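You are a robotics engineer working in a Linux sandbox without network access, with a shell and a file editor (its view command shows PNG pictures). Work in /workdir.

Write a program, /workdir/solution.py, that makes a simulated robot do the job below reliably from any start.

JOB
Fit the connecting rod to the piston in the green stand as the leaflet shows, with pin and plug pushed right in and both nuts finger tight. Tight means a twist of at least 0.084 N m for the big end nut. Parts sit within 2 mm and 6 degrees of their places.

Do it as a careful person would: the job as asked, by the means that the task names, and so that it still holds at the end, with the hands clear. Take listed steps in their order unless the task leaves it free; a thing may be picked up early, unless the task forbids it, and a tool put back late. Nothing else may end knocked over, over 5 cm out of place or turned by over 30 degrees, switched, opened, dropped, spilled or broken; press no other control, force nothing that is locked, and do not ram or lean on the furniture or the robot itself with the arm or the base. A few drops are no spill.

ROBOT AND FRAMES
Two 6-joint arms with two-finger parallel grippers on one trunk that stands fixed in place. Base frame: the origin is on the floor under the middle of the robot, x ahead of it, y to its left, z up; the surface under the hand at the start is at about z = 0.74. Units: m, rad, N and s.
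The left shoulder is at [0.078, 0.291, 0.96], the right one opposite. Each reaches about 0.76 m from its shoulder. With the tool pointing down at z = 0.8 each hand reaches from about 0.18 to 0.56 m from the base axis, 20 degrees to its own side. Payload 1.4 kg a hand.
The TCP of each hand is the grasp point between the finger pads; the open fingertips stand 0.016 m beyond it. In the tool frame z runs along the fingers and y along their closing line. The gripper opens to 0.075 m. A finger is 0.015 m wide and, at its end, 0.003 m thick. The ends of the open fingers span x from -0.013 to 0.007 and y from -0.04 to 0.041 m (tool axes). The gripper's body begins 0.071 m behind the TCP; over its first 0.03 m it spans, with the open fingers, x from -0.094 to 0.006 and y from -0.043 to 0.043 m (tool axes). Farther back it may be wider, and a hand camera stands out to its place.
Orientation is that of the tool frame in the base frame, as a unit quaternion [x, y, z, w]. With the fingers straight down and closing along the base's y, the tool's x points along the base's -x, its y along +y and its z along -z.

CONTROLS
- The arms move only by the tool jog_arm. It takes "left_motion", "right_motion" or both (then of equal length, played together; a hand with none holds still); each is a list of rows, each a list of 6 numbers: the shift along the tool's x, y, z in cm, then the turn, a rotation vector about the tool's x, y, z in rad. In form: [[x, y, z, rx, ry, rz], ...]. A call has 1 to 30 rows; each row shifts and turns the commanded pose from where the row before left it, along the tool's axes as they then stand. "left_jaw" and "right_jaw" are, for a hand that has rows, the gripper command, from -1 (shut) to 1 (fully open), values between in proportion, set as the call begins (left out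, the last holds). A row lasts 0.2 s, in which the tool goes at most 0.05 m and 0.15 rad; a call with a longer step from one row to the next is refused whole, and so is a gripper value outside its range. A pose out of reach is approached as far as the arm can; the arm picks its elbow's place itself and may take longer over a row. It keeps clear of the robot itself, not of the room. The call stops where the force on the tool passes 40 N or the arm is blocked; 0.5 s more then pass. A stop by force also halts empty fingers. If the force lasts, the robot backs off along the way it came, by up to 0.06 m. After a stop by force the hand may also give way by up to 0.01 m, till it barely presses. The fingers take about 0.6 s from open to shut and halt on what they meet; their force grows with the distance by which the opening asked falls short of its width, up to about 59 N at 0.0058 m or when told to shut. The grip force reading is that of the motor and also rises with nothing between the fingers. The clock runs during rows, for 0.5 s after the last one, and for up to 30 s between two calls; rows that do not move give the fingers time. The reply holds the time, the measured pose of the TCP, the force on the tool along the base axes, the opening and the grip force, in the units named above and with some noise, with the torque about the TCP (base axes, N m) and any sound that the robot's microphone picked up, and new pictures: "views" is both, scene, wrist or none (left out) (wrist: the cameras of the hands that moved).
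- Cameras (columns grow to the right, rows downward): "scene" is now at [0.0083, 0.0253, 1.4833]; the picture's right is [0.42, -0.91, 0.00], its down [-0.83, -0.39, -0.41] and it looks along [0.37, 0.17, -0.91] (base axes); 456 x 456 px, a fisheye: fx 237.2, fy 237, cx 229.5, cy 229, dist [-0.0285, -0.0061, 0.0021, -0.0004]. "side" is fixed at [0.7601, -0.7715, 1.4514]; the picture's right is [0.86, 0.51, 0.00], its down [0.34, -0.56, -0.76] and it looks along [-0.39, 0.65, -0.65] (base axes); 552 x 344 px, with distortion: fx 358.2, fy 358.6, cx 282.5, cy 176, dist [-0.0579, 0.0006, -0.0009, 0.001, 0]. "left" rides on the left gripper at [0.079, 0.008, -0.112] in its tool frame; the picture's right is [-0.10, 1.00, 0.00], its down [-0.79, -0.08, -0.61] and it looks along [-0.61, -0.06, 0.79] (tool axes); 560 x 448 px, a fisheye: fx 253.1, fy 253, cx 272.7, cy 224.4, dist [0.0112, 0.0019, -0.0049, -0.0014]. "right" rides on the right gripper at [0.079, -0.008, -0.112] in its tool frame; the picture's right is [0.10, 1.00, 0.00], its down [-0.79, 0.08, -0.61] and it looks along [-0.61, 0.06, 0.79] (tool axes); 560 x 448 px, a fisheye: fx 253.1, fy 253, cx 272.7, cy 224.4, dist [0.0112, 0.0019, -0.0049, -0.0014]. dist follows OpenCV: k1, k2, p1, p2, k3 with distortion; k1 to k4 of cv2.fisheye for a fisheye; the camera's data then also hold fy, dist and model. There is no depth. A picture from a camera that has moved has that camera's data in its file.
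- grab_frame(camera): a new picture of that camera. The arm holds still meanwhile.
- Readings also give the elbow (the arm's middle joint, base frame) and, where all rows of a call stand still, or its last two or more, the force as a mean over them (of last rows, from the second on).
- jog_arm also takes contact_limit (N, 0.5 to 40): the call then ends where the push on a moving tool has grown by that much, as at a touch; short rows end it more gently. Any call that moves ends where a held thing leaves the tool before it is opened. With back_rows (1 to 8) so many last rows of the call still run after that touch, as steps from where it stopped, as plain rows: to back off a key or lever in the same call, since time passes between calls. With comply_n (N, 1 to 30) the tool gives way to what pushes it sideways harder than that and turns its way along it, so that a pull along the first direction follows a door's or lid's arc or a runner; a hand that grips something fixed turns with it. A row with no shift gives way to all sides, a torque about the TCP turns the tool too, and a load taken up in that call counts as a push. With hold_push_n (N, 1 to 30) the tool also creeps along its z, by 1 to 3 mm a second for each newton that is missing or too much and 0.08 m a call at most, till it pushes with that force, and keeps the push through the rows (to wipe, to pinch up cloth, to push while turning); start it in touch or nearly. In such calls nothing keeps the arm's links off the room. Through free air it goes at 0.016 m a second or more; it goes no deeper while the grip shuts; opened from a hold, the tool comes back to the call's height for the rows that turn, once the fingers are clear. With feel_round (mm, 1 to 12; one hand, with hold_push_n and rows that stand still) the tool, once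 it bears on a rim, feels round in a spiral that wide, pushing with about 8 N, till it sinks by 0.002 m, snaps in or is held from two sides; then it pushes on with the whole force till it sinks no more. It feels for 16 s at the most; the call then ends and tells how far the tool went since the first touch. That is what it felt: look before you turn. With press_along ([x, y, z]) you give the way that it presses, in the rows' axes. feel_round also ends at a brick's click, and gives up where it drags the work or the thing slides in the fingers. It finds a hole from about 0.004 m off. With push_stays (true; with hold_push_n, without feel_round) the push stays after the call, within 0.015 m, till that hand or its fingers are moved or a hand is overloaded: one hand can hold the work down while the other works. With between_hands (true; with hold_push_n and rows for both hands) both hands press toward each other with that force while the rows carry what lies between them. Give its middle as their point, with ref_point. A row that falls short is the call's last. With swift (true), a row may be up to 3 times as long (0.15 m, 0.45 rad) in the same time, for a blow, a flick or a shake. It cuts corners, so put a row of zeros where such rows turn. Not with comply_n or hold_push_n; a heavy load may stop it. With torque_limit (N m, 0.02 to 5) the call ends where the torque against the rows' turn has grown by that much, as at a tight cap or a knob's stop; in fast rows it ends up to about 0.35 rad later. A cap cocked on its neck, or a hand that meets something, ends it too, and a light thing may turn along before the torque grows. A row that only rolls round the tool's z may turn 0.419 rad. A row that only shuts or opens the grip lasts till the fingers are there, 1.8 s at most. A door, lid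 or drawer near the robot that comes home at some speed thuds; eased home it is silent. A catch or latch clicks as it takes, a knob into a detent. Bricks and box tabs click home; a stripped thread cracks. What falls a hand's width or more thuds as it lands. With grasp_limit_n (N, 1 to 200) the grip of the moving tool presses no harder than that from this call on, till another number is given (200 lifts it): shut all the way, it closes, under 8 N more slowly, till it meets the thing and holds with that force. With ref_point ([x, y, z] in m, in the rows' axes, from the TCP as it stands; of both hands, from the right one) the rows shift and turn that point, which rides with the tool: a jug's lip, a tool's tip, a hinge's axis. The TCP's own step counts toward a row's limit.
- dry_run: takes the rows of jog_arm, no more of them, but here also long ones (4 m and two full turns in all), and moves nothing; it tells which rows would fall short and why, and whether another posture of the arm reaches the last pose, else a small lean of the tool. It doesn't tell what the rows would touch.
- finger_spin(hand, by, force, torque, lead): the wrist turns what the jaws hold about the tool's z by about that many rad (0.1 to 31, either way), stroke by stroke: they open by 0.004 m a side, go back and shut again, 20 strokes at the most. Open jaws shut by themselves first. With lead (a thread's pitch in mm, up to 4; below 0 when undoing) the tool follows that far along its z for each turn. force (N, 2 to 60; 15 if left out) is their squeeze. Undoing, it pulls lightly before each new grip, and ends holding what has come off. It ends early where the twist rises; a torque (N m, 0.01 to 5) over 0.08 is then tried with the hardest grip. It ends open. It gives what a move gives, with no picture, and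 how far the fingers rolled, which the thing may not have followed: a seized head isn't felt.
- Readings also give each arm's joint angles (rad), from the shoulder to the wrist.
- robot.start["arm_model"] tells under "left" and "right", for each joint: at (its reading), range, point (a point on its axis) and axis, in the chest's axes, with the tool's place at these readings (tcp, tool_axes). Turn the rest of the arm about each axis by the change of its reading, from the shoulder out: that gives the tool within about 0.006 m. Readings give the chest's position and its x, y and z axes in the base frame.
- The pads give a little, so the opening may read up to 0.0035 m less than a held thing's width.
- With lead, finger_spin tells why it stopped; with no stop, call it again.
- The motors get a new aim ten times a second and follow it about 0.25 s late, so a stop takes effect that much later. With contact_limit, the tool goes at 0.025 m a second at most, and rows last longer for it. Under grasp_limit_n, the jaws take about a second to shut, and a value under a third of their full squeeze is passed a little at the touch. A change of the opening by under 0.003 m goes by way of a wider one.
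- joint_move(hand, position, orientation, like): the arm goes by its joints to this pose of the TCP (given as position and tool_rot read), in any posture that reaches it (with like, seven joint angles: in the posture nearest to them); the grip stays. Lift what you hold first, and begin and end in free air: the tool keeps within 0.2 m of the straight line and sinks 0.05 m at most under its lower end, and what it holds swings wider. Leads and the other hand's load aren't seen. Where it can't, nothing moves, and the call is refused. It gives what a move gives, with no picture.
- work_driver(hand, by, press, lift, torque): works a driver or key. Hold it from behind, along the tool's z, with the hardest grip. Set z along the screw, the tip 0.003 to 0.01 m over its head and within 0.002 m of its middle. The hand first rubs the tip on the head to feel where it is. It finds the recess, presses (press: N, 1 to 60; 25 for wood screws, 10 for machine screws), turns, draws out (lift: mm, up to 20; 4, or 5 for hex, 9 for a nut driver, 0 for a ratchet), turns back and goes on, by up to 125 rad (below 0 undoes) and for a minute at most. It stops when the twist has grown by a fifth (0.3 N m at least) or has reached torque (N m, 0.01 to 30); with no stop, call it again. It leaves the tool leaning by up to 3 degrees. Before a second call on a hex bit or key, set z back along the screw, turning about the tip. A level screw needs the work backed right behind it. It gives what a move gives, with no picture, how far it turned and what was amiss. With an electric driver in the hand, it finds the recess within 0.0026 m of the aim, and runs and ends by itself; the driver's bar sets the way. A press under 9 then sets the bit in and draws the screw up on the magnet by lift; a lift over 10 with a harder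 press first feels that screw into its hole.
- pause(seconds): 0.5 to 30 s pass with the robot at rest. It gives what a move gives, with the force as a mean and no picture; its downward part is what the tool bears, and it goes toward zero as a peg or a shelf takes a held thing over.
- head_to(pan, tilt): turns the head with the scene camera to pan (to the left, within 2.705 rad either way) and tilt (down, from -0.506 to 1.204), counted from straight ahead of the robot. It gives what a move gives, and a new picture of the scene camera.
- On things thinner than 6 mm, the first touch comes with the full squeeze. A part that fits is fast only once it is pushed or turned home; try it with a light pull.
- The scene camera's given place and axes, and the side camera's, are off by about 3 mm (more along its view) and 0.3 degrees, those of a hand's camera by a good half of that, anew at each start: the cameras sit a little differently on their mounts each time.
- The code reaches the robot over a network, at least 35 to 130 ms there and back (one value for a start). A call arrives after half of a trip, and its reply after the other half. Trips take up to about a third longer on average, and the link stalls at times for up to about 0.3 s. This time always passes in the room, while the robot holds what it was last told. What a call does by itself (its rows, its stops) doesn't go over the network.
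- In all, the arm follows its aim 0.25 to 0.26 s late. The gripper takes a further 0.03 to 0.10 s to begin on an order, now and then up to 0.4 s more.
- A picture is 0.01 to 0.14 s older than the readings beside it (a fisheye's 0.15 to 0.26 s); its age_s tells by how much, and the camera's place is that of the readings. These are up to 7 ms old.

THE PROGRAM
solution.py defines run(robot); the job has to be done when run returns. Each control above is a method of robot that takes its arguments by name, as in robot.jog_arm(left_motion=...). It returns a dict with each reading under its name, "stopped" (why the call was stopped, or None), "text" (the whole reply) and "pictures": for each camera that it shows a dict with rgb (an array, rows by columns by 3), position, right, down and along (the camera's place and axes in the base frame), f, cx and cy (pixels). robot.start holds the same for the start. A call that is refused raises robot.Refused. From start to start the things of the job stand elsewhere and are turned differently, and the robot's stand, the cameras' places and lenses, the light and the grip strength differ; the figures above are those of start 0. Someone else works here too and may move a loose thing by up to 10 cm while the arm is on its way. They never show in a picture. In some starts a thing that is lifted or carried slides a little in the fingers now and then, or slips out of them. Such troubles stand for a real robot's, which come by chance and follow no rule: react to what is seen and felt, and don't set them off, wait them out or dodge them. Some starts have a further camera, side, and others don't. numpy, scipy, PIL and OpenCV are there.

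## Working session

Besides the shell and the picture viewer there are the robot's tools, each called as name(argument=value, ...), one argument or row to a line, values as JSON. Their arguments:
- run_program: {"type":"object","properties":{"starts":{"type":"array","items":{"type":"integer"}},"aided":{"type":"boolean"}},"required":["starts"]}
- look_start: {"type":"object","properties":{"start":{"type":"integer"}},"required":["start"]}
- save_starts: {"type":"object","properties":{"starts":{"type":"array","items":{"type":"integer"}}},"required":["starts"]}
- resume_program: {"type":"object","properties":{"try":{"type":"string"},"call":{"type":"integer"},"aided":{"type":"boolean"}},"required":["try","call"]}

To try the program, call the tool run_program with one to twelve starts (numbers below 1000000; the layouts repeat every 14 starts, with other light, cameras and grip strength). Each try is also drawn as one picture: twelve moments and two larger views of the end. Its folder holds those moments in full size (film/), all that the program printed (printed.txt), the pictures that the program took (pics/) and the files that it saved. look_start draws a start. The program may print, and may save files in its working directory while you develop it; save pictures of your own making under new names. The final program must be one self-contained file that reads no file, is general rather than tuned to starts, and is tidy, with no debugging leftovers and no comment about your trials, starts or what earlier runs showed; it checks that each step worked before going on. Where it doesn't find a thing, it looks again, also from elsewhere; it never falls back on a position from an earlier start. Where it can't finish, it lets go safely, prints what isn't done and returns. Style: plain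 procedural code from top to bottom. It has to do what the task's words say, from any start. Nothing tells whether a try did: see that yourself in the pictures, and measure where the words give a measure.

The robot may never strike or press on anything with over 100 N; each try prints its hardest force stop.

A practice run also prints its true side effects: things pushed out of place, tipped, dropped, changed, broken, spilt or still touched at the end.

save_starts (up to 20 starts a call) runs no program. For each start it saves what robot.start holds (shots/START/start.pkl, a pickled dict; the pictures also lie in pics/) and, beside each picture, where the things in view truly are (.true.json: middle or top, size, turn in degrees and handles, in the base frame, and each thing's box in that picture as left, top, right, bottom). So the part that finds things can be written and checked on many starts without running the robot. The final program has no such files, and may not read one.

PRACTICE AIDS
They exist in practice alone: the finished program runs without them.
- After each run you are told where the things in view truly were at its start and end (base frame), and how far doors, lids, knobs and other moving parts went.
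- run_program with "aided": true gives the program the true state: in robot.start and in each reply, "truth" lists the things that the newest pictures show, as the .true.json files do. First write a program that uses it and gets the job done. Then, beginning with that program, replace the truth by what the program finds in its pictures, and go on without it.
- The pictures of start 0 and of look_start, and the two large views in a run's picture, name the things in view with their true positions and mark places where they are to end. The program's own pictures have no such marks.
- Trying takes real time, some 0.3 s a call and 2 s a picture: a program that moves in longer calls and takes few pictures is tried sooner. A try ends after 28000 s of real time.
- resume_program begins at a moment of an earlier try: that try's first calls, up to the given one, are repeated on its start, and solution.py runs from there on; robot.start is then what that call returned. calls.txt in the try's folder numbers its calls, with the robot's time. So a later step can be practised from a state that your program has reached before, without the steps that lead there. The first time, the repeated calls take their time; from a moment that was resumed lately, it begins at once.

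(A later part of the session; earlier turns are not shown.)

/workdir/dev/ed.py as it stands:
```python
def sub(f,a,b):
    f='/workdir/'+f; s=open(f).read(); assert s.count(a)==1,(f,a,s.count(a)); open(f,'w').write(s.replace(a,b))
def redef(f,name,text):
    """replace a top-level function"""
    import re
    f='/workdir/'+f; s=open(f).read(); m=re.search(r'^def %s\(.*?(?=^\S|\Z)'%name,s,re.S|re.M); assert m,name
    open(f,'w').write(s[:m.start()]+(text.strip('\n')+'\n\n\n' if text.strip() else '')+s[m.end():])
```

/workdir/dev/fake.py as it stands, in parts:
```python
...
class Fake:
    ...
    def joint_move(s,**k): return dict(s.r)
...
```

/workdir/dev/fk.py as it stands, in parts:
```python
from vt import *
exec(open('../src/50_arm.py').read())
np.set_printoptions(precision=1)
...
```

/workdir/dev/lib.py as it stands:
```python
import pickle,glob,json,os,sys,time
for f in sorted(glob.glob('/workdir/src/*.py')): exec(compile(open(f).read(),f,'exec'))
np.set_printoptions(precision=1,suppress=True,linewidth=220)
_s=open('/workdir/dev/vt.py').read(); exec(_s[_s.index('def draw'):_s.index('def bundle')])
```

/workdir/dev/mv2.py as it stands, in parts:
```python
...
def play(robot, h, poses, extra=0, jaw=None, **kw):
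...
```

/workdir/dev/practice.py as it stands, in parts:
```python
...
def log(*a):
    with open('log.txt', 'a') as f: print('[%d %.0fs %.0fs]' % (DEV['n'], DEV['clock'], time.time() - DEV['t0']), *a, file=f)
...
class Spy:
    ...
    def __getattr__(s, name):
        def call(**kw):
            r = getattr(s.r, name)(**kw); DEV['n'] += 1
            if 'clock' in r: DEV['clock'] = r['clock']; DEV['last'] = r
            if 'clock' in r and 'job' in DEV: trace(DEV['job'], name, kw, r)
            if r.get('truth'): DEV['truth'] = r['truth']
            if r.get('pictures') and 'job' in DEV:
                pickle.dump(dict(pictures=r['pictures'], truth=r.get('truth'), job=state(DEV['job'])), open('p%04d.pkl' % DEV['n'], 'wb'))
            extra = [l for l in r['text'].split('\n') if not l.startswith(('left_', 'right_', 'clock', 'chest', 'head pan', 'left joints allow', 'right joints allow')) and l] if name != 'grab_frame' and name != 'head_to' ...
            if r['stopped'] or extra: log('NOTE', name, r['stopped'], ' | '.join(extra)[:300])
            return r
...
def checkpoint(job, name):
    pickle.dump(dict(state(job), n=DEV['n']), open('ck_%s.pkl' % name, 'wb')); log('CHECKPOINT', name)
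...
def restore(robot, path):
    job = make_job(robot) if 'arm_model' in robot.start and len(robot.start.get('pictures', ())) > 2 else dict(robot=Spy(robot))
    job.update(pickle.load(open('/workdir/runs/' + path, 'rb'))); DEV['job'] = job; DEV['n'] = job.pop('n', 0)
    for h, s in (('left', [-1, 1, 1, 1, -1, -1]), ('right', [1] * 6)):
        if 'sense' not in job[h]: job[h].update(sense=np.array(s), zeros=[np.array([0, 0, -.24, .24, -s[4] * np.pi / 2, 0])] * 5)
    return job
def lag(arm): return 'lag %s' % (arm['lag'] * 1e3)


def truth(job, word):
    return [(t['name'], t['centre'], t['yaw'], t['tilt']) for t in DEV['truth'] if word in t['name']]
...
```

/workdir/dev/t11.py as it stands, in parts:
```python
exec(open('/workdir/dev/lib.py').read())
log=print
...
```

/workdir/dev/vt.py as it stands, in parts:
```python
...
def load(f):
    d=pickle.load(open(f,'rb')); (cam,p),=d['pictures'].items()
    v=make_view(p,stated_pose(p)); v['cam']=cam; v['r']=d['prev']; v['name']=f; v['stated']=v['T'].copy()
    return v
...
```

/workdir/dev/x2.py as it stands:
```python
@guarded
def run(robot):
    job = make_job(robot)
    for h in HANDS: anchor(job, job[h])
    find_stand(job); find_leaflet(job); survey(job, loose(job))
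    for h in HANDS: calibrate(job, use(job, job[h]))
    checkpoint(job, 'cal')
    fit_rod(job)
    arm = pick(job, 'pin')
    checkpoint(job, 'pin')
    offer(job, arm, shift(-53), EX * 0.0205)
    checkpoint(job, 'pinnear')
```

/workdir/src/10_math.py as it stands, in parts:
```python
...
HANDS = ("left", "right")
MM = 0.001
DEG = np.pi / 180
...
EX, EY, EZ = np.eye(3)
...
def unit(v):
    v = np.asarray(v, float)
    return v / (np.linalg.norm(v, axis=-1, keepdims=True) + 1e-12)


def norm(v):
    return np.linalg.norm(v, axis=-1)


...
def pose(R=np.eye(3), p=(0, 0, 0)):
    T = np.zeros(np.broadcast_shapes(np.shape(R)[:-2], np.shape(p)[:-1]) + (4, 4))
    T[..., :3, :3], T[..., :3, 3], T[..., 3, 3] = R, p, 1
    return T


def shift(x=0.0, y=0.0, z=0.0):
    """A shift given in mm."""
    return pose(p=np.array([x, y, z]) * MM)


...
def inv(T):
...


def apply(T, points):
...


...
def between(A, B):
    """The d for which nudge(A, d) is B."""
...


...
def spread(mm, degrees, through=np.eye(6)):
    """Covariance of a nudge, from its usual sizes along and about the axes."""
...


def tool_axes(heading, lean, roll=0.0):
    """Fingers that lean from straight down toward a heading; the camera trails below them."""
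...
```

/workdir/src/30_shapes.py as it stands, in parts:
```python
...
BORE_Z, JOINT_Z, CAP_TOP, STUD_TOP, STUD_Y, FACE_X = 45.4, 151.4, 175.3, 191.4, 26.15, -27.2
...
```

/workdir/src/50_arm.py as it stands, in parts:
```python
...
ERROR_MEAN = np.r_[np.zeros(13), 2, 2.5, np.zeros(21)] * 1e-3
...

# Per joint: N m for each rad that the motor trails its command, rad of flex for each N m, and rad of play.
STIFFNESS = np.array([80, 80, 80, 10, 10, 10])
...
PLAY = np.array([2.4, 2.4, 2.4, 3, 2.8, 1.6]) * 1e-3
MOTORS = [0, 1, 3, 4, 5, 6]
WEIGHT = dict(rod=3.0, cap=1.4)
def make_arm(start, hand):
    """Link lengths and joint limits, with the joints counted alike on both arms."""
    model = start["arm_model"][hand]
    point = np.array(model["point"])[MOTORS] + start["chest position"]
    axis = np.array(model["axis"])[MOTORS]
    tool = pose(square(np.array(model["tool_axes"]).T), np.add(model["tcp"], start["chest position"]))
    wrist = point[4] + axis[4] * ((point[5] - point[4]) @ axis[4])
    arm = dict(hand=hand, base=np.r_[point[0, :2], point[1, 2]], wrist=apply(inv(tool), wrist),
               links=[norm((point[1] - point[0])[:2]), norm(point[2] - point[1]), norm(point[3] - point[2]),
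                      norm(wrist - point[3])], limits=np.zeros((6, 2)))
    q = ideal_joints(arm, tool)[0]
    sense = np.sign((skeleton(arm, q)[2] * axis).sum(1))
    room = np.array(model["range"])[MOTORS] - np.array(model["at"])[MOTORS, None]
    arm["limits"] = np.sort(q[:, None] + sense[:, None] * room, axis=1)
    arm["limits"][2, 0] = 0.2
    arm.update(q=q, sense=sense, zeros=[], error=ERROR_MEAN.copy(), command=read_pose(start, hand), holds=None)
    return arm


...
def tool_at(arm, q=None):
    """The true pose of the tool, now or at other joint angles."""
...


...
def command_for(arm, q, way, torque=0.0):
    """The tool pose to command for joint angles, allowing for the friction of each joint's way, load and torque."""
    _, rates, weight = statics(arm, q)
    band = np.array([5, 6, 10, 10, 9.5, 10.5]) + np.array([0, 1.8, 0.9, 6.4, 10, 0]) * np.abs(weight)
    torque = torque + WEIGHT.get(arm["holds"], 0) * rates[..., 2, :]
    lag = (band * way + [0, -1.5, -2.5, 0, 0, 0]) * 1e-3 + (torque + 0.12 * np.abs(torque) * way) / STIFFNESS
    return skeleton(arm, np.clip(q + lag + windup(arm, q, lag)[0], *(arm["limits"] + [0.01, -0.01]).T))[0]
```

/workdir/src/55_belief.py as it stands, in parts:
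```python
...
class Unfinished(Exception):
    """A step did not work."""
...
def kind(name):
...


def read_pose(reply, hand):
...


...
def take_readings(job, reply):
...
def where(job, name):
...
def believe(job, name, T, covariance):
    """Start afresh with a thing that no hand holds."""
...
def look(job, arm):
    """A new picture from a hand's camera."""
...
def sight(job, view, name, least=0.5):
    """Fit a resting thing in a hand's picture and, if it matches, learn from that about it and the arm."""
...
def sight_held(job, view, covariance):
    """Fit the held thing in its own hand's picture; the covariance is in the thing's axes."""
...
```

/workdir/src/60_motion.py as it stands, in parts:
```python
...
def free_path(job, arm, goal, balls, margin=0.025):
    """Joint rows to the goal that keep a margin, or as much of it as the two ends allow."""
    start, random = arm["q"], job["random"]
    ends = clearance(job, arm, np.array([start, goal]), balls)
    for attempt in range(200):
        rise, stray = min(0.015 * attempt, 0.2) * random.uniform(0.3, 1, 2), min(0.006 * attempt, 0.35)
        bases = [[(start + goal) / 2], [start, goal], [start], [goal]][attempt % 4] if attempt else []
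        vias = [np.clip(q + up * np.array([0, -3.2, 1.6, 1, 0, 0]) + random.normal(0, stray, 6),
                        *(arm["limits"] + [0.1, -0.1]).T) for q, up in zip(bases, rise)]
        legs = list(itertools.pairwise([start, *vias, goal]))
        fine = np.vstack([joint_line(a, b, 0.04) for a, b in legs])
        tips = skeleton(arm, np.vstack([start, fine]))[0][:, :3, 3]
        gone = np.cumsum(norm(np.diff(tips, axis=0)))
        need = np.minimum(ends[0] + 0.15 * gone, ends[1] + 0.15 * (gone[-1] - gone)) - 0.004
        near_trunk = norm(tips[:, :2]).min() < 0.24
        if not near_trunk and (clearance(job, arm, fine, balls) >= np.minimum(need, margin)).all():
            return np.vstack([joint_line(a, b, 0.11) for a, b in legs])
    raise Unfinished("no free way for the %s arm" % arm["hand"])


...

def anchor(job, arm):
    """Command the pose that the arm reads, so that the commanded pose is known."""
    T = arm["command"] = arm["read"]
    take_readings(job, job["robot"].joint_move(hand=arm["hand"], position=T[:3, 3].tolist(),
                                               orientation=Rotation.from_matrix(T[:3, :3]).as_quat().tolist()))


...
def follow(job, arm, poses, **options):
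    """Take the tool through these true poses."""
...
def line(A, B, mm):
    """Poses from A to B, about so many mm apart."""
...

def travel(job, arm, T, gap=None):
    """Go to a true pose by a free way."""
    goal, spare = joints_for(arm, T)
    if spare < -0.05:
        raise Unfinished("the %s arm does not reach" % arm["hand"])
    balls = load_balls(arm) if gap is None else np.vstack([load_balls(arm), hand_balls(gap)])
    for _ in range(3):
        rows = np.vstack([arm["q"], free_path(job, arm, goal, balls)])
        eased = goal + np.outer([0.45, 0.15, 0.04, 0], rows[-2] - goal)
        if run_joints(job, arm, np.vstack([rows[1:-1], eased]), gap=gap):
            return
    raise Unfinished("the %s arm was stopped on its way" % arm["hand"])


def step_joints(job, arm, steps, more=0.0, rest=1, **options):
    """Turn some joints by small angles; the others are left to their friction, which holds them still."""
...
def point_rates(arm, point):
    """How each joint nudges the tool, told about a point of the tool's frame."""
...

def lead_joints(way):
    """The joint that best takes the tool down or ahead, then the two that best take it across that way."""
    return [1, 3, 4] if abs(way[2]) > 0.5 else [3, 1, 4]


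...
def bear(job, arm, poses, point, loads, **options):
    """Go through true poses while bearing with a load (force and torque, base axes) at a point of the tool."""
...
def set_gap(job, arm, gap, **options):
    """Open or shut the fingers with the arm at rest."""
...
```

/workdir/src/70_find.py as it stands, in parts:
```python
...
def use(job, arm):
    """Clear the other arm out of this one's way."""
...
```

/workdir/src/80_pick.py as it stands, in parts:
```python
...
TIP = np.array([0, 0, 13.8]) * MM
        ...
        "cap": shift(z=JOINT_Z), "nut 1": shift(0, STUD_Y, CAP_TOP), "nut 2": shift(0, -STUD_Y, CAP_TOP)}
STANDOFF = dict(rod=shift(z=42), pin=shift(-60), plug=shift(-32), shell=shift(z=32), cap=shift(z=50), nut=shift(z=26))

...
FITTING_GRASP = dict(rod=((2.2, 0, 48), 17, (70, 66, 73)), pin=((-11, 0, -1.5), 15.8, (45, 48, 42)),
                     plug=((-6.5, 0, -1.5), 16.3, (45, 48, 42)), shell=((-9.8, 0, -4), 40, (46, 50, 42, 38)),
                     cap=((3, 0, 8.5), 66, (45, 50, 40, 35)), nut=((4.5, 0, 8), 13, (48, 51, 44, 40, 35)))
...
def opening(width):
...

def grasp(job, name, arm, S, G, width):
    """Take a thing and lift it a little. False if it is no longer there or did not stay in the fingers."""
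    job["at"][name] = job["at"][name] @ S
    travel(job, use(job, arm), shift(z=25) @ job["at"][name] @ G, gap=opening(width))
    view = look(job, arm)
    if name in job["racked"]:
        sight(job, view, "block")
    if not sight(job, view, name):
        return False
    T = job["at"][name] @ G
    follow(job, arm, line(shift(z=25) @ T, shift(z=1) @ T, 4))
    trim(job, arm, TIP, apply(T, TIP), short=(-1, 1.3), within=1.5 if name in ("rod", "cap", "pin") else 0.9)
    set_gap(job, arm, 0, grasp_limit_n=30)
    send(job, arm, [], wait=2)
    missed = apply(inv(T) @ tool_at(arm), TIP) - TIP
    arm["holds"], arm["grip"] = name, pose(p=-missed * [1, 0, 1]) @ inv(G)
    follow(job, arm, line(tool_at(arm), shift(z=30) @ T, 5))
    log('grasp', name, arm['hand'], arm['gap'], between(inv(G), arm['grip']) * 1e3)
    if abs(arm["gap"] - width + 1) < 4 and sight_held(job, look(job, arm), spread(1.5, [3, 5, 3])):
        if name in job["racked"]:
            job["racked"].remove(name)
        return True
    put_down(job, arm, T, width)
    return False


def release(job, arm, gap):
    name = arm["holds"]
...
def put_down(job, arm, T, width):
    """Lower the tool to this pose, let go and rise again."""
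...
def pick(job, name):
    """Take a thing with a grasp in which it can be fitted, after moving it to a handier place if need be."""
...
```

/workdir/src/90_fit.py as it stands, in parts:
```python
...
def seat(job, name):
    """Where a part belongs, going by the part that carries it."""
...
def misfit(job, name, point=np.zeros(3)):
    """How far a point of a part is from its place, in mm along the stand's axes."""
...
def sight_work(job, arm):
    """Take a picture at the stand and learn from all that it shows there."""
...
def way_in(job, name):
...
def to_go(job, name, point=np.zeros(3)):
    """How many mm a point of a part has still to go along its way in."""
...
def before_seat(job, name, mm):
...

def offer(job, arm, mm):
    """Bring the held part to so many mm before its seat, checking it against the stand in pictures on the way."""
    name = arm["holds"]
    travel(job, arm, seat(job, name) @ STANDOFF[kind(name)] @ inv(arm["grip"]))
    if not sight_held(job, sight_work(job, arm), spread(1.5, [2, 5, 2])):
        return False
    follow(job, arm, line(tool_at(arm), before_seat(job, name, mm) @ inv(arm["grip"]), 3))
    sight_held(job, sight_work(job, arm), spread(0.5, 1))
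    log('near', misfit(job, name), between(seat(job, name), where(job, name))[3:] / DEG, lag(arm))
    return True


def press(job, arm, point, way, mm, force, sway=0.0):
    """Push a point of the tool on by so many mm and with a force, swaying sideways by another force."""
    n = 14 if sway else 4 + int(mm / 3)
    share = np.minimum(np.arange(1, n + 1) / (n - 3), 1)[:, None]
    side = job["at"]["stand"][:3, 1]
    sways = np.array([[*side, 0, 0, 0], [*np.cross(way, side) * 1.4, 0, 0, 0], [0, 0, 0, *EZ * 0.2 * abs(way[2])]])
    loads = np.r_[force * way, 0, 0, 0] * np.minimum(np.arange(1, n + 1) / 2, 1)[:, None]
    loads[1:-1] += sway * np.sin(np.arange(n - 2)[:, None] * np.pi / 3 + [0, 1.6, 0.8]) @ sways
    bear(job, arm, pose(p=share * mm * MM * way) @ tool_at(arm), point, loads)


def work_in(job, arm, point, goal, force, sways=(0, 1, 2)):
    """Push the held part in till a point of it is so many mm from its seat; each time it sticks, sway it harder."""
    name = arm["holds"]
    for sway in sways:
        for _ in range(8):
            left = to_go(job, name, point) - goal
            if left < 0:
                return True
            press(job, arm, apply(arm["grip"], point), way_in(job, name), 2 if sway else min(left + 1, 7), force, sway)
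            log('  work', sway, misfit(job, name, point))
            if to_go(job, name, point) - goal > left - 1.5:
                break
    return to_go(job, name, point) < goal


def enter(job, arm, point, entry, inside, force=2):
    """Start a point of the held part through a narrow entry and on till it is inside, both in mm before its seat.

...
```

```bash
cd /workdir; sed -i "s/'left joints allow', 'right joints allow'/'left joints allow', 'right joints allow', 'stops so far'/" dev/practice.py; awk '$1>=197 && $1<=222 || $1>=241 && $1<=247 || $1>=253&&$1<=261 || $1>=286 && $1<=298' runs/021_start0/trace.txt | cut -c1-120; python3 dev/pv.py 021_start0 208 242 257 259 names=stand zoom=all raw=1 size=500x400
```

```text
197 j26 r tip -115.4 -163.5 40.7 | dq 214 -766 1705 -1892 257 -499 | e -1 -4 -1 1 7 1 | g 32.0 0 | F -0 1 0
199 j11 r tip -117.1 -164.7 15.7 | dq 5 92 14 -102 15 7 | e -3 -4 -4 -1 -5 -4 | g 32.0 0 | F -1 -0 0
200 j2 r tip -114.5 -166.2 17.2 | dq -3 -0 0 -9 4 -0 | e 1 -1 -3 -15 10 0 | g 32.0 0 | F 1 1 1
201 j6 r tip -113.9 -164.8 17.8 | dq 1 0 -0 -5 2 0 | e -1 -2 -2 5 -2 -0 | g 18.4 28 | F 0 -0 -0
202 j2 r tip -114.0 -164.6 17.8 | dq 1 -0 0 0 -0 0 | e -1 -2 -2 5 -2 -0 | g 18.4 28 | F 1 -0 0
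203 j10 r tip -116.6 -165.6 44.3 | dq -4 -110 -12 135 -10 -1 | e -1 -5 -5 3 -2 -3 | g 14.5 27 | F 0 -1 -1
205 j15 r tip -56.4 1.3 44.2 | dq 344 414 -798 526 380 462 | e -2 -5 2 -9 2 -4 | g 14.5 27 | F -1 -0 0
207 j8 r tip -48.2 0.5 42.8 | dq -10 24 -38 14 -5 -12 | e -2 -7 -2 -3 -2 -2 | g 14.5 27 | F 0 1 -0
209 j2 r tip -48.8 -3.7 37.0 | dq 1 13 1 0 21 2 | e -0 14 -3 -0 17 -2 | g 14.5 27 | F -2 -1 -0
210 j2 r tip -48.4 -4.6 37.4 | dq 0 1 -2 2 9 -0 | e -0 -36 -1 -2 12 0 | g 14.5 27 | F 0 0 -2
211 j2 r tip -48.5 -4.1 37.7 | dq 2 -0 -0 -0 2 -0 | e -1 -37 -2 0 -1 0 | g 14.5 27 | F 1 0 -2
212 j2 r tip -47.9 -4.9 37.8 | dq -1 -0 -0 0 -1 -0 | e 0 -39 -2 0 0 0 | g 14.5 28 | F 1 1 -1
213 j2 r tip -46.1 -4.6 41.9 | dq -2 -7 -1 -1 -0 -0 | e 1 -34 -2 1 0 0 | g 14.5 27 | F 0 -0 -2
214 j4 r tip -40.5 2.5 46.9 | dq 2 -1 1 -41 1 0 | e -1 -1 -3 -14 -0 -0 | g 14.5 27 | F -1 -0 -0
215 j5 r tip -35.2 3.4 50.8 | dq -2 8 -30 18 4 -3 | e -17 19 -19 -62 18 -9 | g 14.5 27 | F -8 -3 2
216 j5 r tip -34.0 1.6 51.7 | dq -4 1 -10 15 0 -2 | e -29 9 -47 -115 51 -10 | g 14.5 27 | F -9 -3 -0
217 j14 r tip -33.5 1.1 51.6 | dq -2 1 -2 2 -0 -1 | e -27 -14 -43 -107 54 -5 | g 14.5 27 | F -9 -1 -1
218 j18 r tip -34.1 1.2 51.1 | dq -0 1 -2 4 1 -3 | e -28 -15 -42 -109 53 -2 | g 14.5 27 | F -9 -1 -0
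219 j3 r tip -35.9 3.8 50.8 | dq 5 1 -2 4 -1 2 | e -3 -3 -0 -3 1 -2 | g 14.5 27 | F 0 1 -0
220 j6 r tip -35.5 3.4 50.8 | dq -2 0 -0 -0 -0 -2 | e 1 -2 -2 0 0 2 | g 27.6 0 | F -0 -1 -0
221 j8 r tip -59.2 4.7 47.9 | dq 32 -49 101 -35 17 30 | e -1 -6 -4 3 1 -2 | g 27.6 0 | F -0 -1 -1
241 j22 r tip -129.9 -37.8 40.5 | dq -502 -243 467 -254 -1024 -624 | e 2 5 -17 13 0 -9 | g 55.9 0 | F -2 0 -1
243 j11 r tip -128.6 -36.3 15.5 | dq 2 32 47 -98 3 -17 | e 1 -1 -7 8 -1 6 | g 55.9 0 | F -0 0 1
244 j2 r tip -128.7 -35.7 16.8 | dq 2 0 -5 7 -2 -1 | e -1 -2 3 -6 -20 1 | g 55.9 0 | F -2 -0 0
245 j2 r tip -131.6 -36.7 11.4 | dq 1 14 -2 4 -3 0 | e -0 14 -0 -3 -18 -0 | g 55.9 0 | F -4 -1 1
246 j2 r tip -130.2 -37.4 13.1 | dq -3 -2 -3 4 -1 0 | e 1 -34 1 -3 1 -0 | g 55.9 0 | F 0 -1 -1
247 j2 r tip -131.2 -37.6 13.9 | dq -2 -1 0 6 -4 -2 | e 1 -31 -3 -5 -15 2 | g 55.9 0 | F -1 -1 -1
253 j2 r tip -134.8 -38.3 13.1 | dq -0 -0 -0 0 -0 0 | e 0 -2 -1 -2 0 -0 | g 38.4 28 | F -2 0 0
254 j11 r tip -129.2 -38.9 42.4 | dq -2 -55 -27 63 13 1 | e 3 -14 10 -13 -5 7 | g 38.4 28 | F 1 -0 0
256 j28 r tip -37.8 -10.7 128.1 | dq 232 -244 86 -579 1099 2113 | e -1 -48 -29 -80 33 -5 | g 38.4 28 | F -1 -1 -5
258 j19 r tip -31.2 -8.0 126.5 | dq 18 -54 171 -239 67 -28 | e -2 -33 -24 -71 29 -6 | g 38.4 28 | F -1 -1 -3
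260 j2 r tip -31.0 -9.0 126.7 | dq -1 -0 -1 2 -0 -1 | e 1 -57 -1 -66 48 1 | g 38.4 28 | F 2 1 -4
261 j2 r tip -31.5 -8.2 126.8 | dq 1 -0 -0 0 1 -0 | e -0 -59 -3 -66 49 0 | g 38.4 28 | F 2 2 -4
286 j24 l tip -2.2 -2.8 203.3 | dq -350 289 -1140 134 430 1172 | e 3 -4 -40 4 -7 -2 | g 66.7 29 | F 1 -1 -1
288 j6 l tip -3.4 -2.9 202.8 | dq -2 1 -2 7 5 0 | e 6 2 -43 -0 -4 -3 | g 66.7 29 | F -2 1 -2
290 j2 l tip 0.7 -1.2 201.4 | dq -0 -3 21 -33 -18 -0 | e 0 25 -29 -18 -22 0 | g 66.7 29 | F 0 -0 0
291 j2 l tip 0.9 -0.9 197.4 | dq -1 -0 17 -17 -9 -2 | e 1 -11 -26 -20 -17 2 | g 66.7 29 | F 4 -3 -0
292 j2 l tip 1.1 -0.4 199.2 | dq -0 -4 3 -2 -1 2 | e 0 -43 -12 -14 -4 -2 | g 66.7 29 | F 4 -4 -1
293 j2 l tip 0.3 0.1 201.5 | dq -0 -8 5 0 0 -1 | e 0 -38 -14 -16 -5 1 | g 66.7 29 | F 4 -3 -1
294 j2 l tip 0.9 -1.3 197.6 | dq -1 -2 22 -26 -0 -1 | e 1 -10 -30 -16 -5 1 | g 66.7 29 | F 3 -2 -1
295 j2 l tip 1.5 -0.8 201.5 | dq 0 -7 2 -2 1 0 | e -0 -40 -10 -14 -6 0 | g 66.7 29 | F 5 -4 -0
296 j2 l tip -0.8 0.0 199.3 | dq -2 -5 14 -2 -3 1 | e 1 -7 -23 -14 -17 -1 | g 66.7 29 | F 2 -2 -0
297 j2 l tip 0.8 -0.5 195.2 | dq -0 0 19 -27 1 -1 | e 0 -12 -28 -19 -6 1 | g 66.7 28 | F 2 -1 -1
298 j2 l tip -0.6 -1.9 192.1 | dq -4 -2 16 -14 -2 2 | e 2 22 -24 -3 -3 -1 | g 66.7 29 | F 1 0 -1
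```

View /workdir/v/a.png

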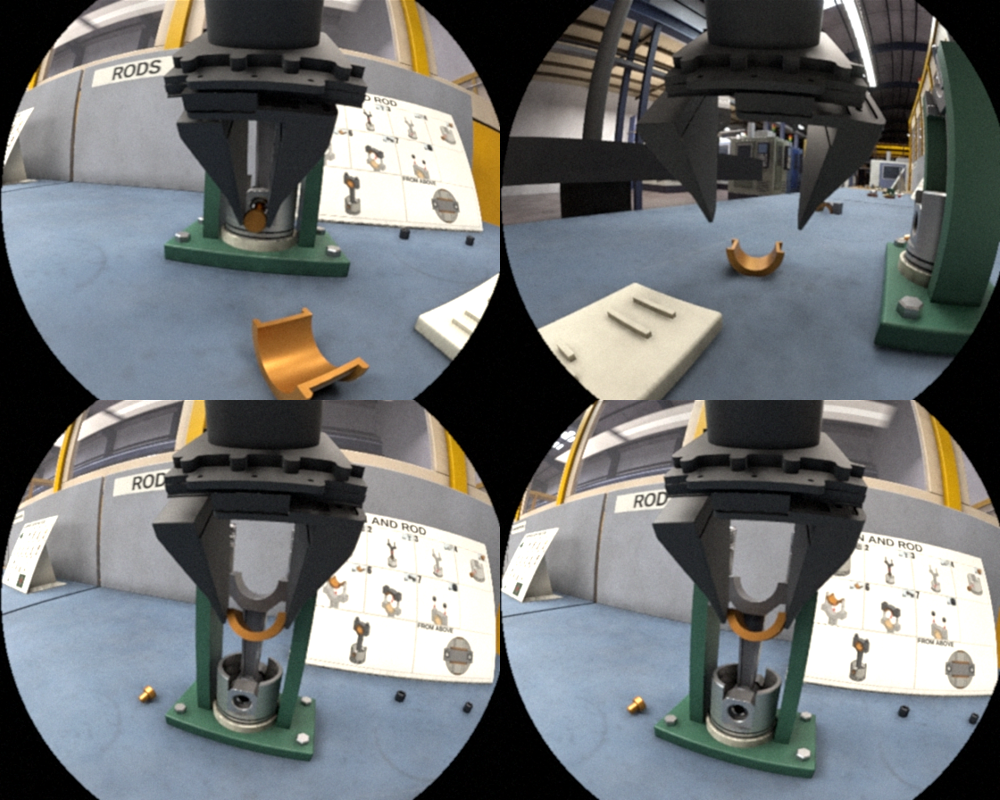

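View /workdir/runs/021_start0/film.png

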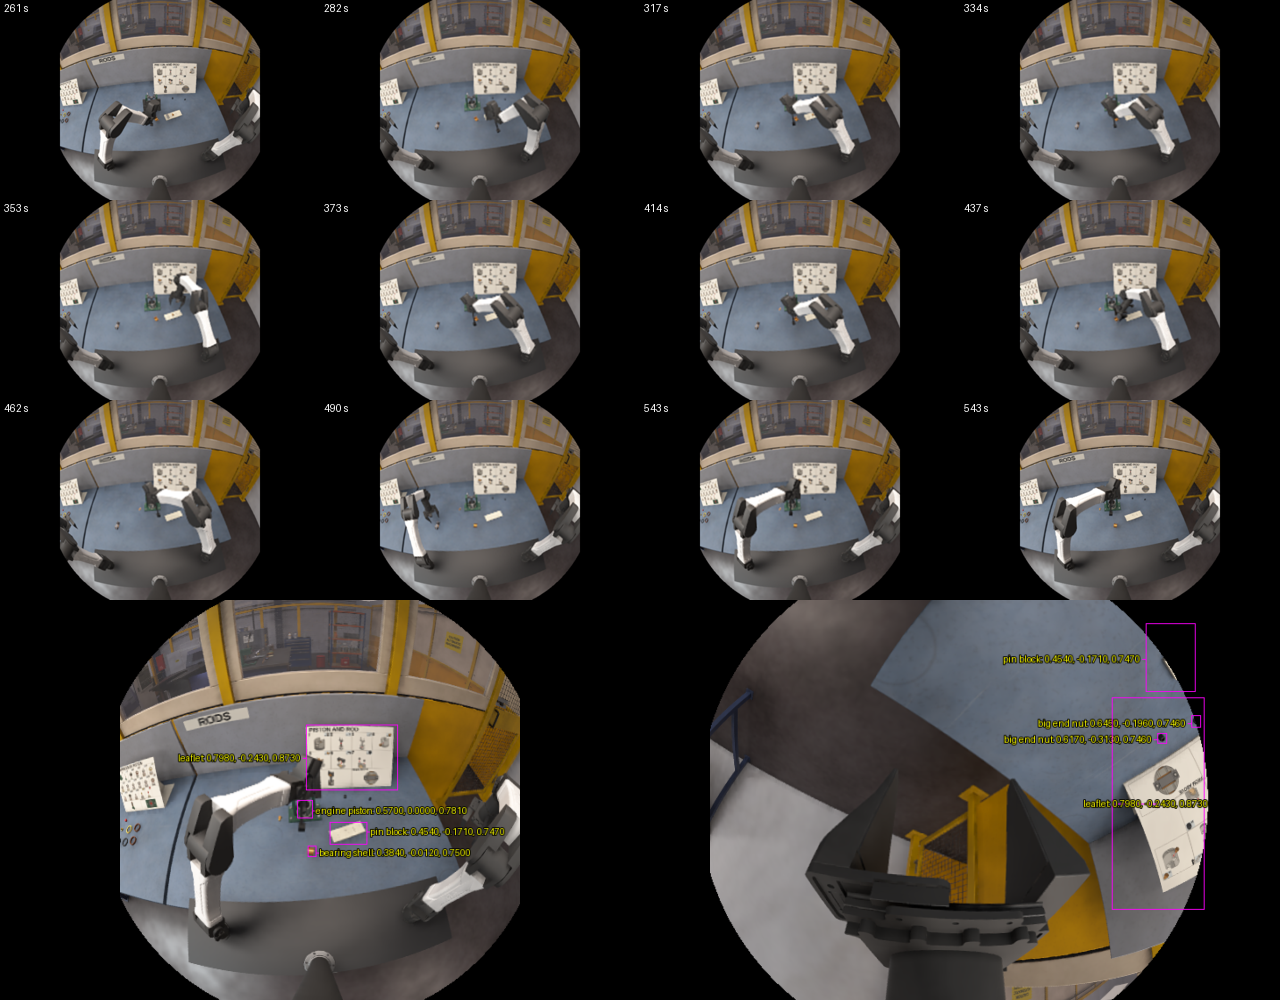

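```bash
cd /workdir; awk '$1>=232 && $1<=241 || $1>=267 && $1<=278 || $1==284' runs/021_start0/trace.txt | cut -c1-120; python3 - <<'E'
import pickle,numpy as np
np.set_printoptions(precision=2,suppress=True)
for n,h in ((242,'right'),(255,'right'),(257,'right'),(259,'right'),(287,'left')):
    j=pickle.load(open(f'/workdir/runs/021_start0/p{n:04d}.pkl','rb'))['job']; print(n,j[h]['q'], j[h]['error'][6:12])
print(j['left']['limits'].T, j['right']['limits'].T)
E
```

```text
232 j3 r tip -44.6 1.7 41.7 | dq 2 -2 1 -28 1 0 | e -1 0 -3 -14 -0 -0 | g 0.0 0 | F -0 -0 0
233 j5 r tip -32.3 4.3 52.9 | dq -9 -0 -25 -15 2 -2 | e -11 22 -19 -27 15 -10 | g 0.0 0 | F -4 -1 2
234 j7 r tip -36.1 4.3 49.9 | dq 5 3 -12 36 -3 -2 | e -80 -41 -81 -276 113 -10 | g 0.0 0 | F -19 -1 -4
235 j0 r tip -31.0 2.7 54.1 | dq -7 -2 -3 -11 4 -1 | e -2 -0 -1 1 1 -1 | g 0.0 0 | F -0 0 0
236 j11 r tip -66.9 3.6 62.9 | dq 54 -97 136 -14 39 47 | e -1 -3 -6 6 -1 -3 | g 74.7 0 | F 0 0 -0
238 j30 r tip -156.4 10.9 35.7 | dq 133 503 -1059 1505 -395 -1652 | e -4 -18 25 -9 3 4 | g 74.7 0 | F -1 -1 1
239 j1 r tip -156.1 4.6 33.0 | dq -6 0 15 -0 2 1 | e -0 -18 10 -9 1 3 | g 74.7 0 | F 1 1 -1
241 j22 r tip -129.9 -37.8 40.5 | dq -502 -243 467 -254 -1024 -624 | e 2 5 -17 13 0 -9 | g 55.9 0 | F -2 0 -1
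267 j2 r tip -31.5 -8.3 127.7 | dq 2 -4 9 -11 3 -0 | e -1 -65 -11 -68 58 0 | g 38.4 28 | F 4 4 -5
268 j11 r tip -34.1 -10.5 128.1 | dq -2 -7 1 18 -10 0 | e 1 -60 -4 -17 9 -0 | g 38.4 28 | F 3 2 -5
269 j2 r tip -34.2 -10.3 128.2 | dq -1 -1 1 -1 -1 -0 | e 1 -1 -3 1 1 0 | g 38.4 28 | F 0 0 -0
270 j6 r tip -35.2 -8.6 128.3 | dq 2 -0 -0 -0 -0 1 | e -1 -1 -2 0 0 -1 | g 52.2 0 | F -1 -1 -0
271 j10 r tip -65.8 -8.8 141.1 | dq 43 -102 106 12 25 34 | e -1 -4 -5 1 1 -0 | g 75.0 0 | F -1 -0 0
273 j30 r tip -333.8 -543.9 233.2 | dq -1633 -512 116 864 -355 -355 | e -0 1 -5 9 -7 2 | g 75.0 0 | F 0 0 0
274 j20 l tip -137.3 319.7 37.8 | dq -840 991 -586 142 39 -432 | e -1 11 -25 12 3 -1 | g 75.0 0 | F 1 0 -0
276 j20 l tip -172.4 310.3 31.3 | dq -380 -455 891 -657 -824 -1159 | e 0 1 -18 12 -2 -3 | g 75.0 0 | F 0 0 0
278 j11 l tip -172.4 311.8 8.1 | dq 3 62 20 -90 -9 -13 | e -2 -0 -16 9 1 4 | g 75.0 0 | F -1 0 -1
284 j11 l tip -171.1 309.9 38.8 | dq 0 -82 -27 126 -1 8 | e -0 -1 -15 7 -13 -1 | g 66.7 30 | F 1 -0 -1
242 [ 0.39  0.98  1.01  1.28 -0.84 -1.75] [ 0.    0.   -0.01  0.03  0.03  0.02]
255 [ 0.39  0.97  1.01  1.28 -0.83 -1.77] [ 0.   -0.   -0.01  0.03  0.03  0.02]
257 [0.62 0.73 1.1  0.7  0.27 0.34] [ 0.   -0.   -0.01  0.03  0.03  0.02]
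259 [0.64 0.67 1.27 0.46 0.34 0.32] [ 0.   -0.   -0.01  0.03  0.03  0.02]
287 [-0.61  0.84  0.67  0.98 -0.36 -0.42] [ 0.    0.01 -0.   -0.03  0.02 -0.02]
[[-3.02 -1.54  0.2  -1.3  -1.54 -2.06]
 [ 2.58  2.06  2.81  1.78  1.54  2.06]] [[-2.58 -1.54  0.2  -1.3  -1.54 -2.06]
 [ 3.02  2.06  2.81  1.78  1.54  2.06]]
```

```bash
cd /workdir; python3 dev/pv.py 021_start0 198 204 208 016_start0 156 names=plug zoom=plug m=14 size=400x360 cols=2
```

```text
(no output)
```

View /workdir/v/a.png

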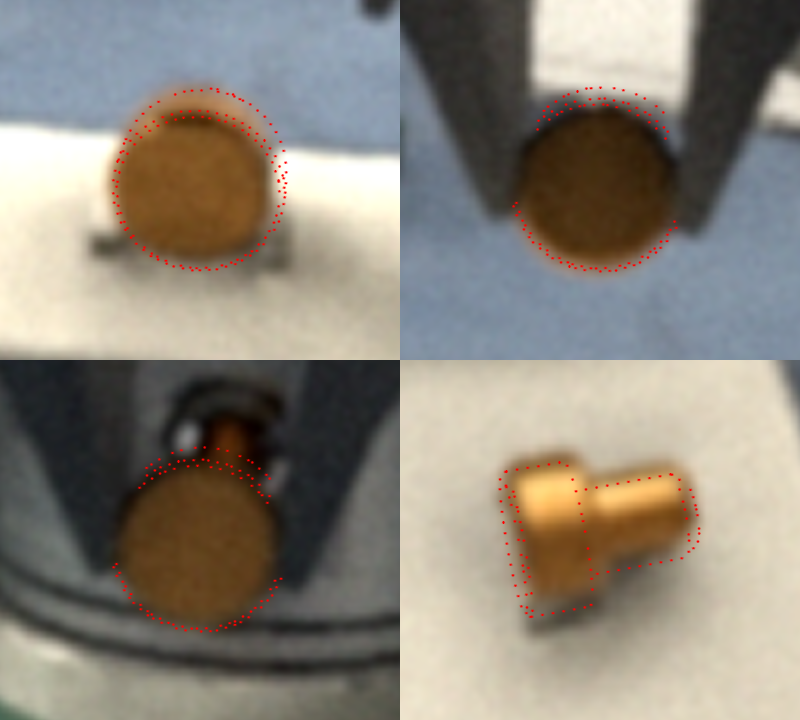

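```bash
cd /workdir; cat > /tmp/e.py <<'E'
import sys; sys.path.insert(0,'/workdir/dev')
from ed import *
sub('src/50_arm.py','''    torque = torque + WEIGHT''','''    band = band + np.where(way > 0, *arm["friction"])
    torque = torque + WEIGHT''')
sub('src/50_arm.py','''error=ERROR_MEAN.copy(), command=read_pose(start, hand), holds=None)''','''error=ERROR_MEAN.copy(), friction=np.zeros((2, 6)), holds=None,
               command=read_pose(start, hand))''')
sub('src/50_arm.py','''MOTORS = [''','''JITTER = np.array([4, 3, 5, 4, 3, 4]) * 1e-3
MOTORS = [''')
sub('src/50_arm.py','''# Per joint: N m for each rad that the motor trails its command, rad of flex for each N m, and rad of play.''','''# Per joint: N m for each rad that the motor trails its command, rad of flex for each N m, rad of play, and rad by
# which it comes to rest off its aim.''')
redef('src/60_motion.py','lead_joints','''
def best_step(rates, error):
    """The turn of the few joints that best takes away a weighted error; each joint that turns adds its jitter."""
    steps = []
    for joints in (list(c) for n in (1, 2, 3) for c in itertools.combinations(range(5), n)):
        steps.append(np.zeros(6))
        steps[-1][joints] = np.linalg.solve((rates.T @ rates + 400 * np.eye(6))[joints][:, joints], (error @ rates)[joints])
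    return min(steps, key=lambda s: norm(error - rates @ s) ** 2 + ((rates * JITTER * (s != 0)) ** 2).sum() / 4 + 400 * s @ s)
''')
redef('src/60_motion.py','trim','''
def trim(job, arm, point, target, way=-EZ, along=1.2, across=1.0):
    """Bring a point of the tool to a target, to within so many mm along and across a way.

    On the way it learns the joints' friction, unless it fails, since then it may have been in touch."""
    weights = (np.eye(3) / across + np.outer(way, way) * (1 / along - 1 / across)) / MM
    friction = arm["friction"]
    for _ in range(9):
        error = weights @ (target - apply(tool_at(arm), point))
        if norm(error) < 1:
            return True
        step, q = np.clip(best_step(weights @ point_rates(arm, point)[:3], error), -0.05, 0.05), arm["q"]
        step_joints(job, arm, step[None])
        lacking = (step - (arm["q"] - q)) * np.sign(step)
        more = np.clip(600 * lacking, np.where(lacking > 0.6 * np.abs(step), 2.5, -4), 4)
        arm["friction"] = np.clip(arm["friction"] + more * np.array([step > 0, step < 0]), -10, 16)
    arm["friction"] = friction
    return False
''')
redef('src/60_motion.py','advance','''
def lower(job, arm, point, mm):
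    """Lower a point of the tool by the shoulder alone, which adds no sideways jitter."""
    step = np.eye(6)[1] * -mm * MM / point_rates(arm, point)[2, 1]
    step_joints(job, arm, np.linspace(0, 1, int(abs(mm) / 2.5) + 2)[1:, None] * step)
''')
redef('src/60_motion.py','anchor','''
def anchor(job, arm, T):
    """Command a pose outright; rows only add to the commanded pose, which so drifts from what it is thought to be."""
    arm["command"] = T
    take_readings(job, job["robot"].joint_move(hand=arm["hand"], position=T[:3, 3].tolist(),
                                               orientation=Rotation.from_matrix(T[:3, :3]).as_quat().tolist()))
''')
sub('src/60_motion.py','anchor(job, arm)\n','anchor(job, arm, arm["read"])\n')
sub('src/60_motion.py','''eased]), gap=gap):
            return
''','''eased]), gap=gap):
            return anchor(job, arm, arm["command"]) if exact else None
''')
sub('src/60_motion.py','''def travel(job, arm, T, gap=None):
    """Go to a true pose by a free way."""''','''def travel(job, arm, T, gap=None, exact=False):
    """Go to a true pose by a free way; exact if fine work is to follow."""''')
sub('src/60_motion.py','ends[0] + 0.15 * gone, ends[1] + 0.15 * (gone[-1] - gone)','ends[0] + 0.25 * gone, ends[1] + 0.25 * (gone[-1] - gone)')
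sub('src/80_pick.py','rod=shift(z=42), pin=shift(-60), plug=shift(-32), shell=shift(z=32), cap=shift(z=50), nut=shift(z=26)','rod=shift(z=45), pin=shift(-66), plug=shift(-42), shell=shift(z=72), cap=shift(z=60), nut=shift(z=34)')
sub('src/80_pick.py','plug=((-6.5, 0, -1.5)','plug=((-8.4, 0, -0.5)')
redef('src/80_pick.py','grasp','''
def grasp(job, name, arm, S, G, width):
    """Take a thing and lift it a little. False if it is no longer there or did not stay in the fingers."""
    job["at"][name] = job["at"][name] @ S
    travel(job, use(job, arm), shift(z=25) @ job["at"][name] @ G, gap=opening(width), exact=True)
    if not sight(job, look(job, arm), name):
        return False
    T = job["at"][name] @ G
    follow(job, arm, line(shift(z=25) @ T, shift(z=2) @ T, 4))
    for back in range(4):
        trim(job, arm, TIP, apply(T @ shift(z=-back), TIP), T[:3, 2], *((0.7, 1.3) if width != 17 else (1.5, 1.5)))
        set_gap(job, arm, 0, grasp_limit_n=30)
        log('  shut', arm['gap'], (apply(inv(T) @ tool_at(arm), TIP) - TIP) * 1e3)
        if name not in job["racked"] or arm["gap"] < width + 0.5 or back == 3:
            break
        set_gap(job, arm, opening(width))  # the fingers have met the rails that the part lies on
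    missed = apply(inv(T) @ tool_at(arm), TIP) - TIP
    arm["holds"], arm["grip"] = name, pose(p=-missed * [1, 0, 1]) @ inv(G)
    follow(job, arm, line(tool_at(arm), shift(z=30) @ T, 5), wait=2)
    log('grasp', name, arm['hand'], arm['gap'], between(inv(G), arm['grip']) * 1e3)
    if abs(arm["gap"] - width + 1) < 4 and sight_held(job, look(job, arm), spread(1.5, [3, 5, 3])):
        if name in job["racked"]:
            job["racked"].remove(name)
        return True
    put_down(job, arm, T, width)
    return False
''')
s=open('/workdir/src/90_fit.py').read()
s=s[:s.index('def offer')]+'''def offer(job, arm, mm):
    """Bring the held part to so many mm before its seat, checking it against the stand in pictures on the way."""
    name = arm["holds"]
    travel(job, arm, seat(job, name) @ STANDOFF[kind(name)] @ inv(arm["grip"]), exact=True)
    if not sight_held(job, sight_work(job, arm), spread(1.5, [2, 5, 2])):
        return False
    follow(job, arm, line(tool_at(arm), before_seat(job, name, mm) @ inv(arm["grip"]), 4))
    sight_held(job, sight_work(job, arm), spread(0.5, 1))
    log('near', misfit(job, name), between(seat(job, name), where(job, name))[3:] / DEG, lag(arm))
    return True


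def press(job, arm, point, step, force, sway=0.0):
    """Move a point of the tool by a step while pushing with a force, and sway it sideways by so many N."""
    n = 14 if sway else 4 + int(norm(step) / 0.003)
    share = np.minimum(np.arange(1, n + 1) / (n - 3), 1)[:, None]
    way, side = unit(force), job["at"]["stand"][:3, 1]
    sways = np.array([[*side, 0, 0, 0], [*np.cross(way, side) * 1.4, 0, 0, 0], [0, 0, 0, *EZ * 0.2 * abs(way[2])]])
    loads = np.r_[force, 0, 0, 0] * np.minimum(np.arange(1, n + 1) / 2, 1)[:, None]
    loads[1:-1] += sway * np.sin(np.arange(n - 2)[:, None] * np.pi / 3 + [0, 1.6, 0.8]) @ sways
    bear(job, arm, pose(p=share * step) @ tool_at(arm), point, loads)


def work_in(job, arm, point, goal, way, efforts):
    """Push a point of the tool along a way to a goal, with the next effort (force, sway) each time it sticks.

    Returns the mm that it lacks."""
    def lacking():
        return (goal - apply(tool_at(arm), point)) @ way / MM

    for force, sway in efforts:
        left = np.inf
        while 0.3 < lacking() < left - 1.5:
            left = lacking()
            aside = goal - apply(tool_at(arm), point) - left * MM * way
            press(job, arm, point, 0.7 * aside + min(left + 1, 2 if sway else 6) * MM * way, force * way, sway)
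            log('  work', force, sway, (apply(tool_at(arm), point) - goal) @ job["at"]["stand"][:3, :3] * 1e3)
    return lacking()


def work_part(job, arm, point, mm, efforts):
    """Push the held part in till a point of it is so many mm before its seat; returns the mm that it lacks."""
    name = arm["holds"]
    return work_in(job, arm, apply(arm["grip"], point), apply(before_seat(job, name, mm), point), way_in(job, name), efforts)


def enter(job, arm, point, entry, inside, efforts):
    """Start a point of the held part through a narrow entry and on till it is inside, both in mm before its seat.

    Where it lands on an edge, it is drawn back and tried a little to the side."""
    name = arm["holds"]
    way, side = way_in(job, name), job["at"]["stand"][:3, 1]
    for a, b in ((0, 0), (2, 0), (-2, 0), (0, 2), (0, -2), (3.5, 0), (-3.5, 0)):
        tip = apply(arm["grip"], point)
        target = apply(before_seat(job, name, entry), point) + (a * np.cross(way, side) + b * side) * MM
        if way[2] < -0.5:
            arc_down = unit(point_rates(arm, tip)[:3, 1])
            trim(job, arm, tip, target - 3.5 * MM * arc_down, arc_down, 3.5)
            lower(job, arm, tip, to_go(job, name, point) - entry + 5)
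        else:
            all(trim(job, arm, tip, target + mm * MM * way, way, 1.5, across) for mm, across in ((-2.5, 1.5), (-0.5, 1), (2, 1.3)))
        log('enter', a, b, misfit(job, name, point))
        if work_in(job, arm, tip, target + (entry - inside) * MM * way, way, efforts) < 1:
            return True
        follow(job, arm, line(tool_at(arm), before_seat(job, name, entry + 6) @ inv(arm["grip"]), 3))
        if not sight_held(job, sight_work(job, arm), spread(1, [1, 4, 1])):
            break
    raise Unfinished('enter')


def withdraw(job, arm, x, z, **options):
    """Move the hand by so many mm along the stand's x and z."""
    T = tool_at(arm)
    follow(job, arm, line(T, pose(p=job["at"]["stand"][:3, :3] @ [x * MM, 0, z * MM]) @ T, 6), **options)


def poke(job, arm, goal, way, start, efforts):
    """Push with the shut fingertips along a way to a goal, from so many mm before it. Returns the mm that it lacks."""
    corner = np.array([6.5 if way[2] < -0.5 else -6.5, 0, 15.5]) * MM
    R = job["at"]["stand"][:3, :3] @ tool_axes(0, 52 * DEG)
    set_gap(job, arm, 0)
    follow(job, arm, line(tool_at(arm), pose(R, goal - (start + 6) * MM * way - R @ corner), 4))
    trim(job, arm, corner, goal - (start + 2) * MM * way, way, 3, 1.5)
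    return work_in(job, arm, corner, goal, way, efforts)


def fit_rod(job):
    eye, shoulders = np.zeros(3), EZ * 90 * MM
    arm = pick(job, "rod")
    checkpoint(job, 'rod')
    offer(job, arm, 33)
    enter(job, arm, eye, 26, 20, [(1, 0), (2, 1)])
    work_part(job, arm, shoulders, 1, [(1, 0), (4, 1), (6, 1.5), (7, 2)])
    release(job, arm, 33)
    withdraw(job, arm, -40, 0)
    job["fitted"].append("rod")
    believe(job, "rod", seat(job, "rod"), spread([0.5, 0.4, 0.2], 0.5))
    set_gap(job, arm, 75)
    sight_work(job, arm)
    log('rod', misfit(job, 'rod'), misfit(job, 'rod', shoulders), truth(job, 'conn'))
    checkpoint(job, 'roddone')


def fit_pin(job):
    arm = pick(job, "pin")
    checkpoint(job, 'pin')
    offer(job, arm, 52)
    enter(job, arm, EX * 20.5 * MM, 47.7, 42, [(0.5, 0), (2, 1)])
    left = work_part(job, arm, -EX * 10 * MM, 23.5, [(1, 0), (3, 1), (5, 2)])
    release(job, arm, 28)
    withdraw(job, arm, -22, 0)
    log('pin', left, truth(job, 'gud'))
    log('poked', poke(job, arm, apply(seat(job, "pin"), EX * (FACE_X + 1) * MM), way_in(job, "pin"), left + 18, [(0.5, 0), (3, 0), (6, 1)]))
    withdraw(job, arm, -35, 10)
    job["fitted"].append("pin")
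    believe(job, "pin", seat(job, "pin"), spread(1, 1))
    sight_work(job, arm)
    log('pin', truth(job, 'gud'), truth(job, 'pist'))
    checkpoint(job, 'pindone')


def fit_plug(job):
    arm = pick(job, "plug")
    checkpoint(job, 'plug')
    offer(job, arm, 24)
    enter(job, arm, EX * 10 * MM, 19.7, 9, [(0.2, 0), (1, 0.7), (2, 1)])
    release(job, arm, 28)
    withdraw(job, arm, -15, 0)
    sight_work(job, arm)
    log('plug', truth(job, 'plug'), truth(job, 'gud'))
    log('poked', poke(job, arm, apply(seat(job, "plug"), -EX * 10 * MM), way_in(job, "plug"), 9, [(1, 0), (4, 0), (8, 1)]))
    withdraw(job, arm, -35, 10, gap=75)
    job["fitted"].append("plug")
    believe(job, "plug", seat(job, "plug"), spread(1, 1))
    sight_work(job, arm)
    log('plug', truth(job, 'pi'))
    checkpoint(job, 'plugdone')


def fit_shell(job):
    arm = pick(job, "shell")
    checkpoint(job, 'shell')
    offer(job, arm, 20)
    enter(job, arm, np.zeros(3), 11, 6, [(0.3, 0), (1, 0.7)])
    release(job, arm, 52)
    withdraw(job, arm, -30, 15, gap=75)
    sight_work(job, arm)
    job["fitted"].append("shell")
    believe(job, "shell", seat(job, "shell"), spread(1, 1))
    log('shell', truth(job, 'shell'))
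    checkpoint(job, 'shelldone')


def fit_cap(job):
    arm = pick(job, "cap")
    checkpoint(job, 'cap')
    offer(job, arm, 47)
    enter(job, arm, np.zeros(3), 40, 35, [(1, 0), (2, 1)])
    work_part(job, arm, np.zeros(3), 0, [(1, 0), (4, 1), (7, 2)])
    release(job, arm, 75)
    withdraw(job, arm, -30, 15)
    sight_work(job, arm)
    job["fitted"].append("cap")
    believe(job, "cap", seat(job, "cap"), spread(0.4, 0.5))
    log('cap', truth(job, 'cap'), truth(job, 'shell'))
    checkpoint(job, 'capdone')


'''
open('/workdir/src/90_fit.py','w').write(s)
sub('dev/practice.py',"    for h, s in (('left'","    for h in HANDS: job[h].setdefault('friction', np.zeros((2, 6)))\n    for h, s in (('left'")
sub('dev/x2.py',"anchor(job, job[h])","anchor(job, job[h], job[h]['read'])")
E
python3 /tmp/e.py; cat > dev/x4.py <<'E'
@guarded
def run(robot):
    job = restore(robot, '016_start0/ck_roddone.pkl')
    believe(job, "rod", seat(job, "rod"), spread([0.5, 0.4, 0.2], 0.5))
    fit_pin(job); fit_plug(job); fit_shell(job); fit_cap(job)
    arm = pick(job, 'nut 1'); checkpoint(job, 'nut1')
E
dev/build.sh dev/practice.py dev/x4.py
```

```text
1743 solution.py
```

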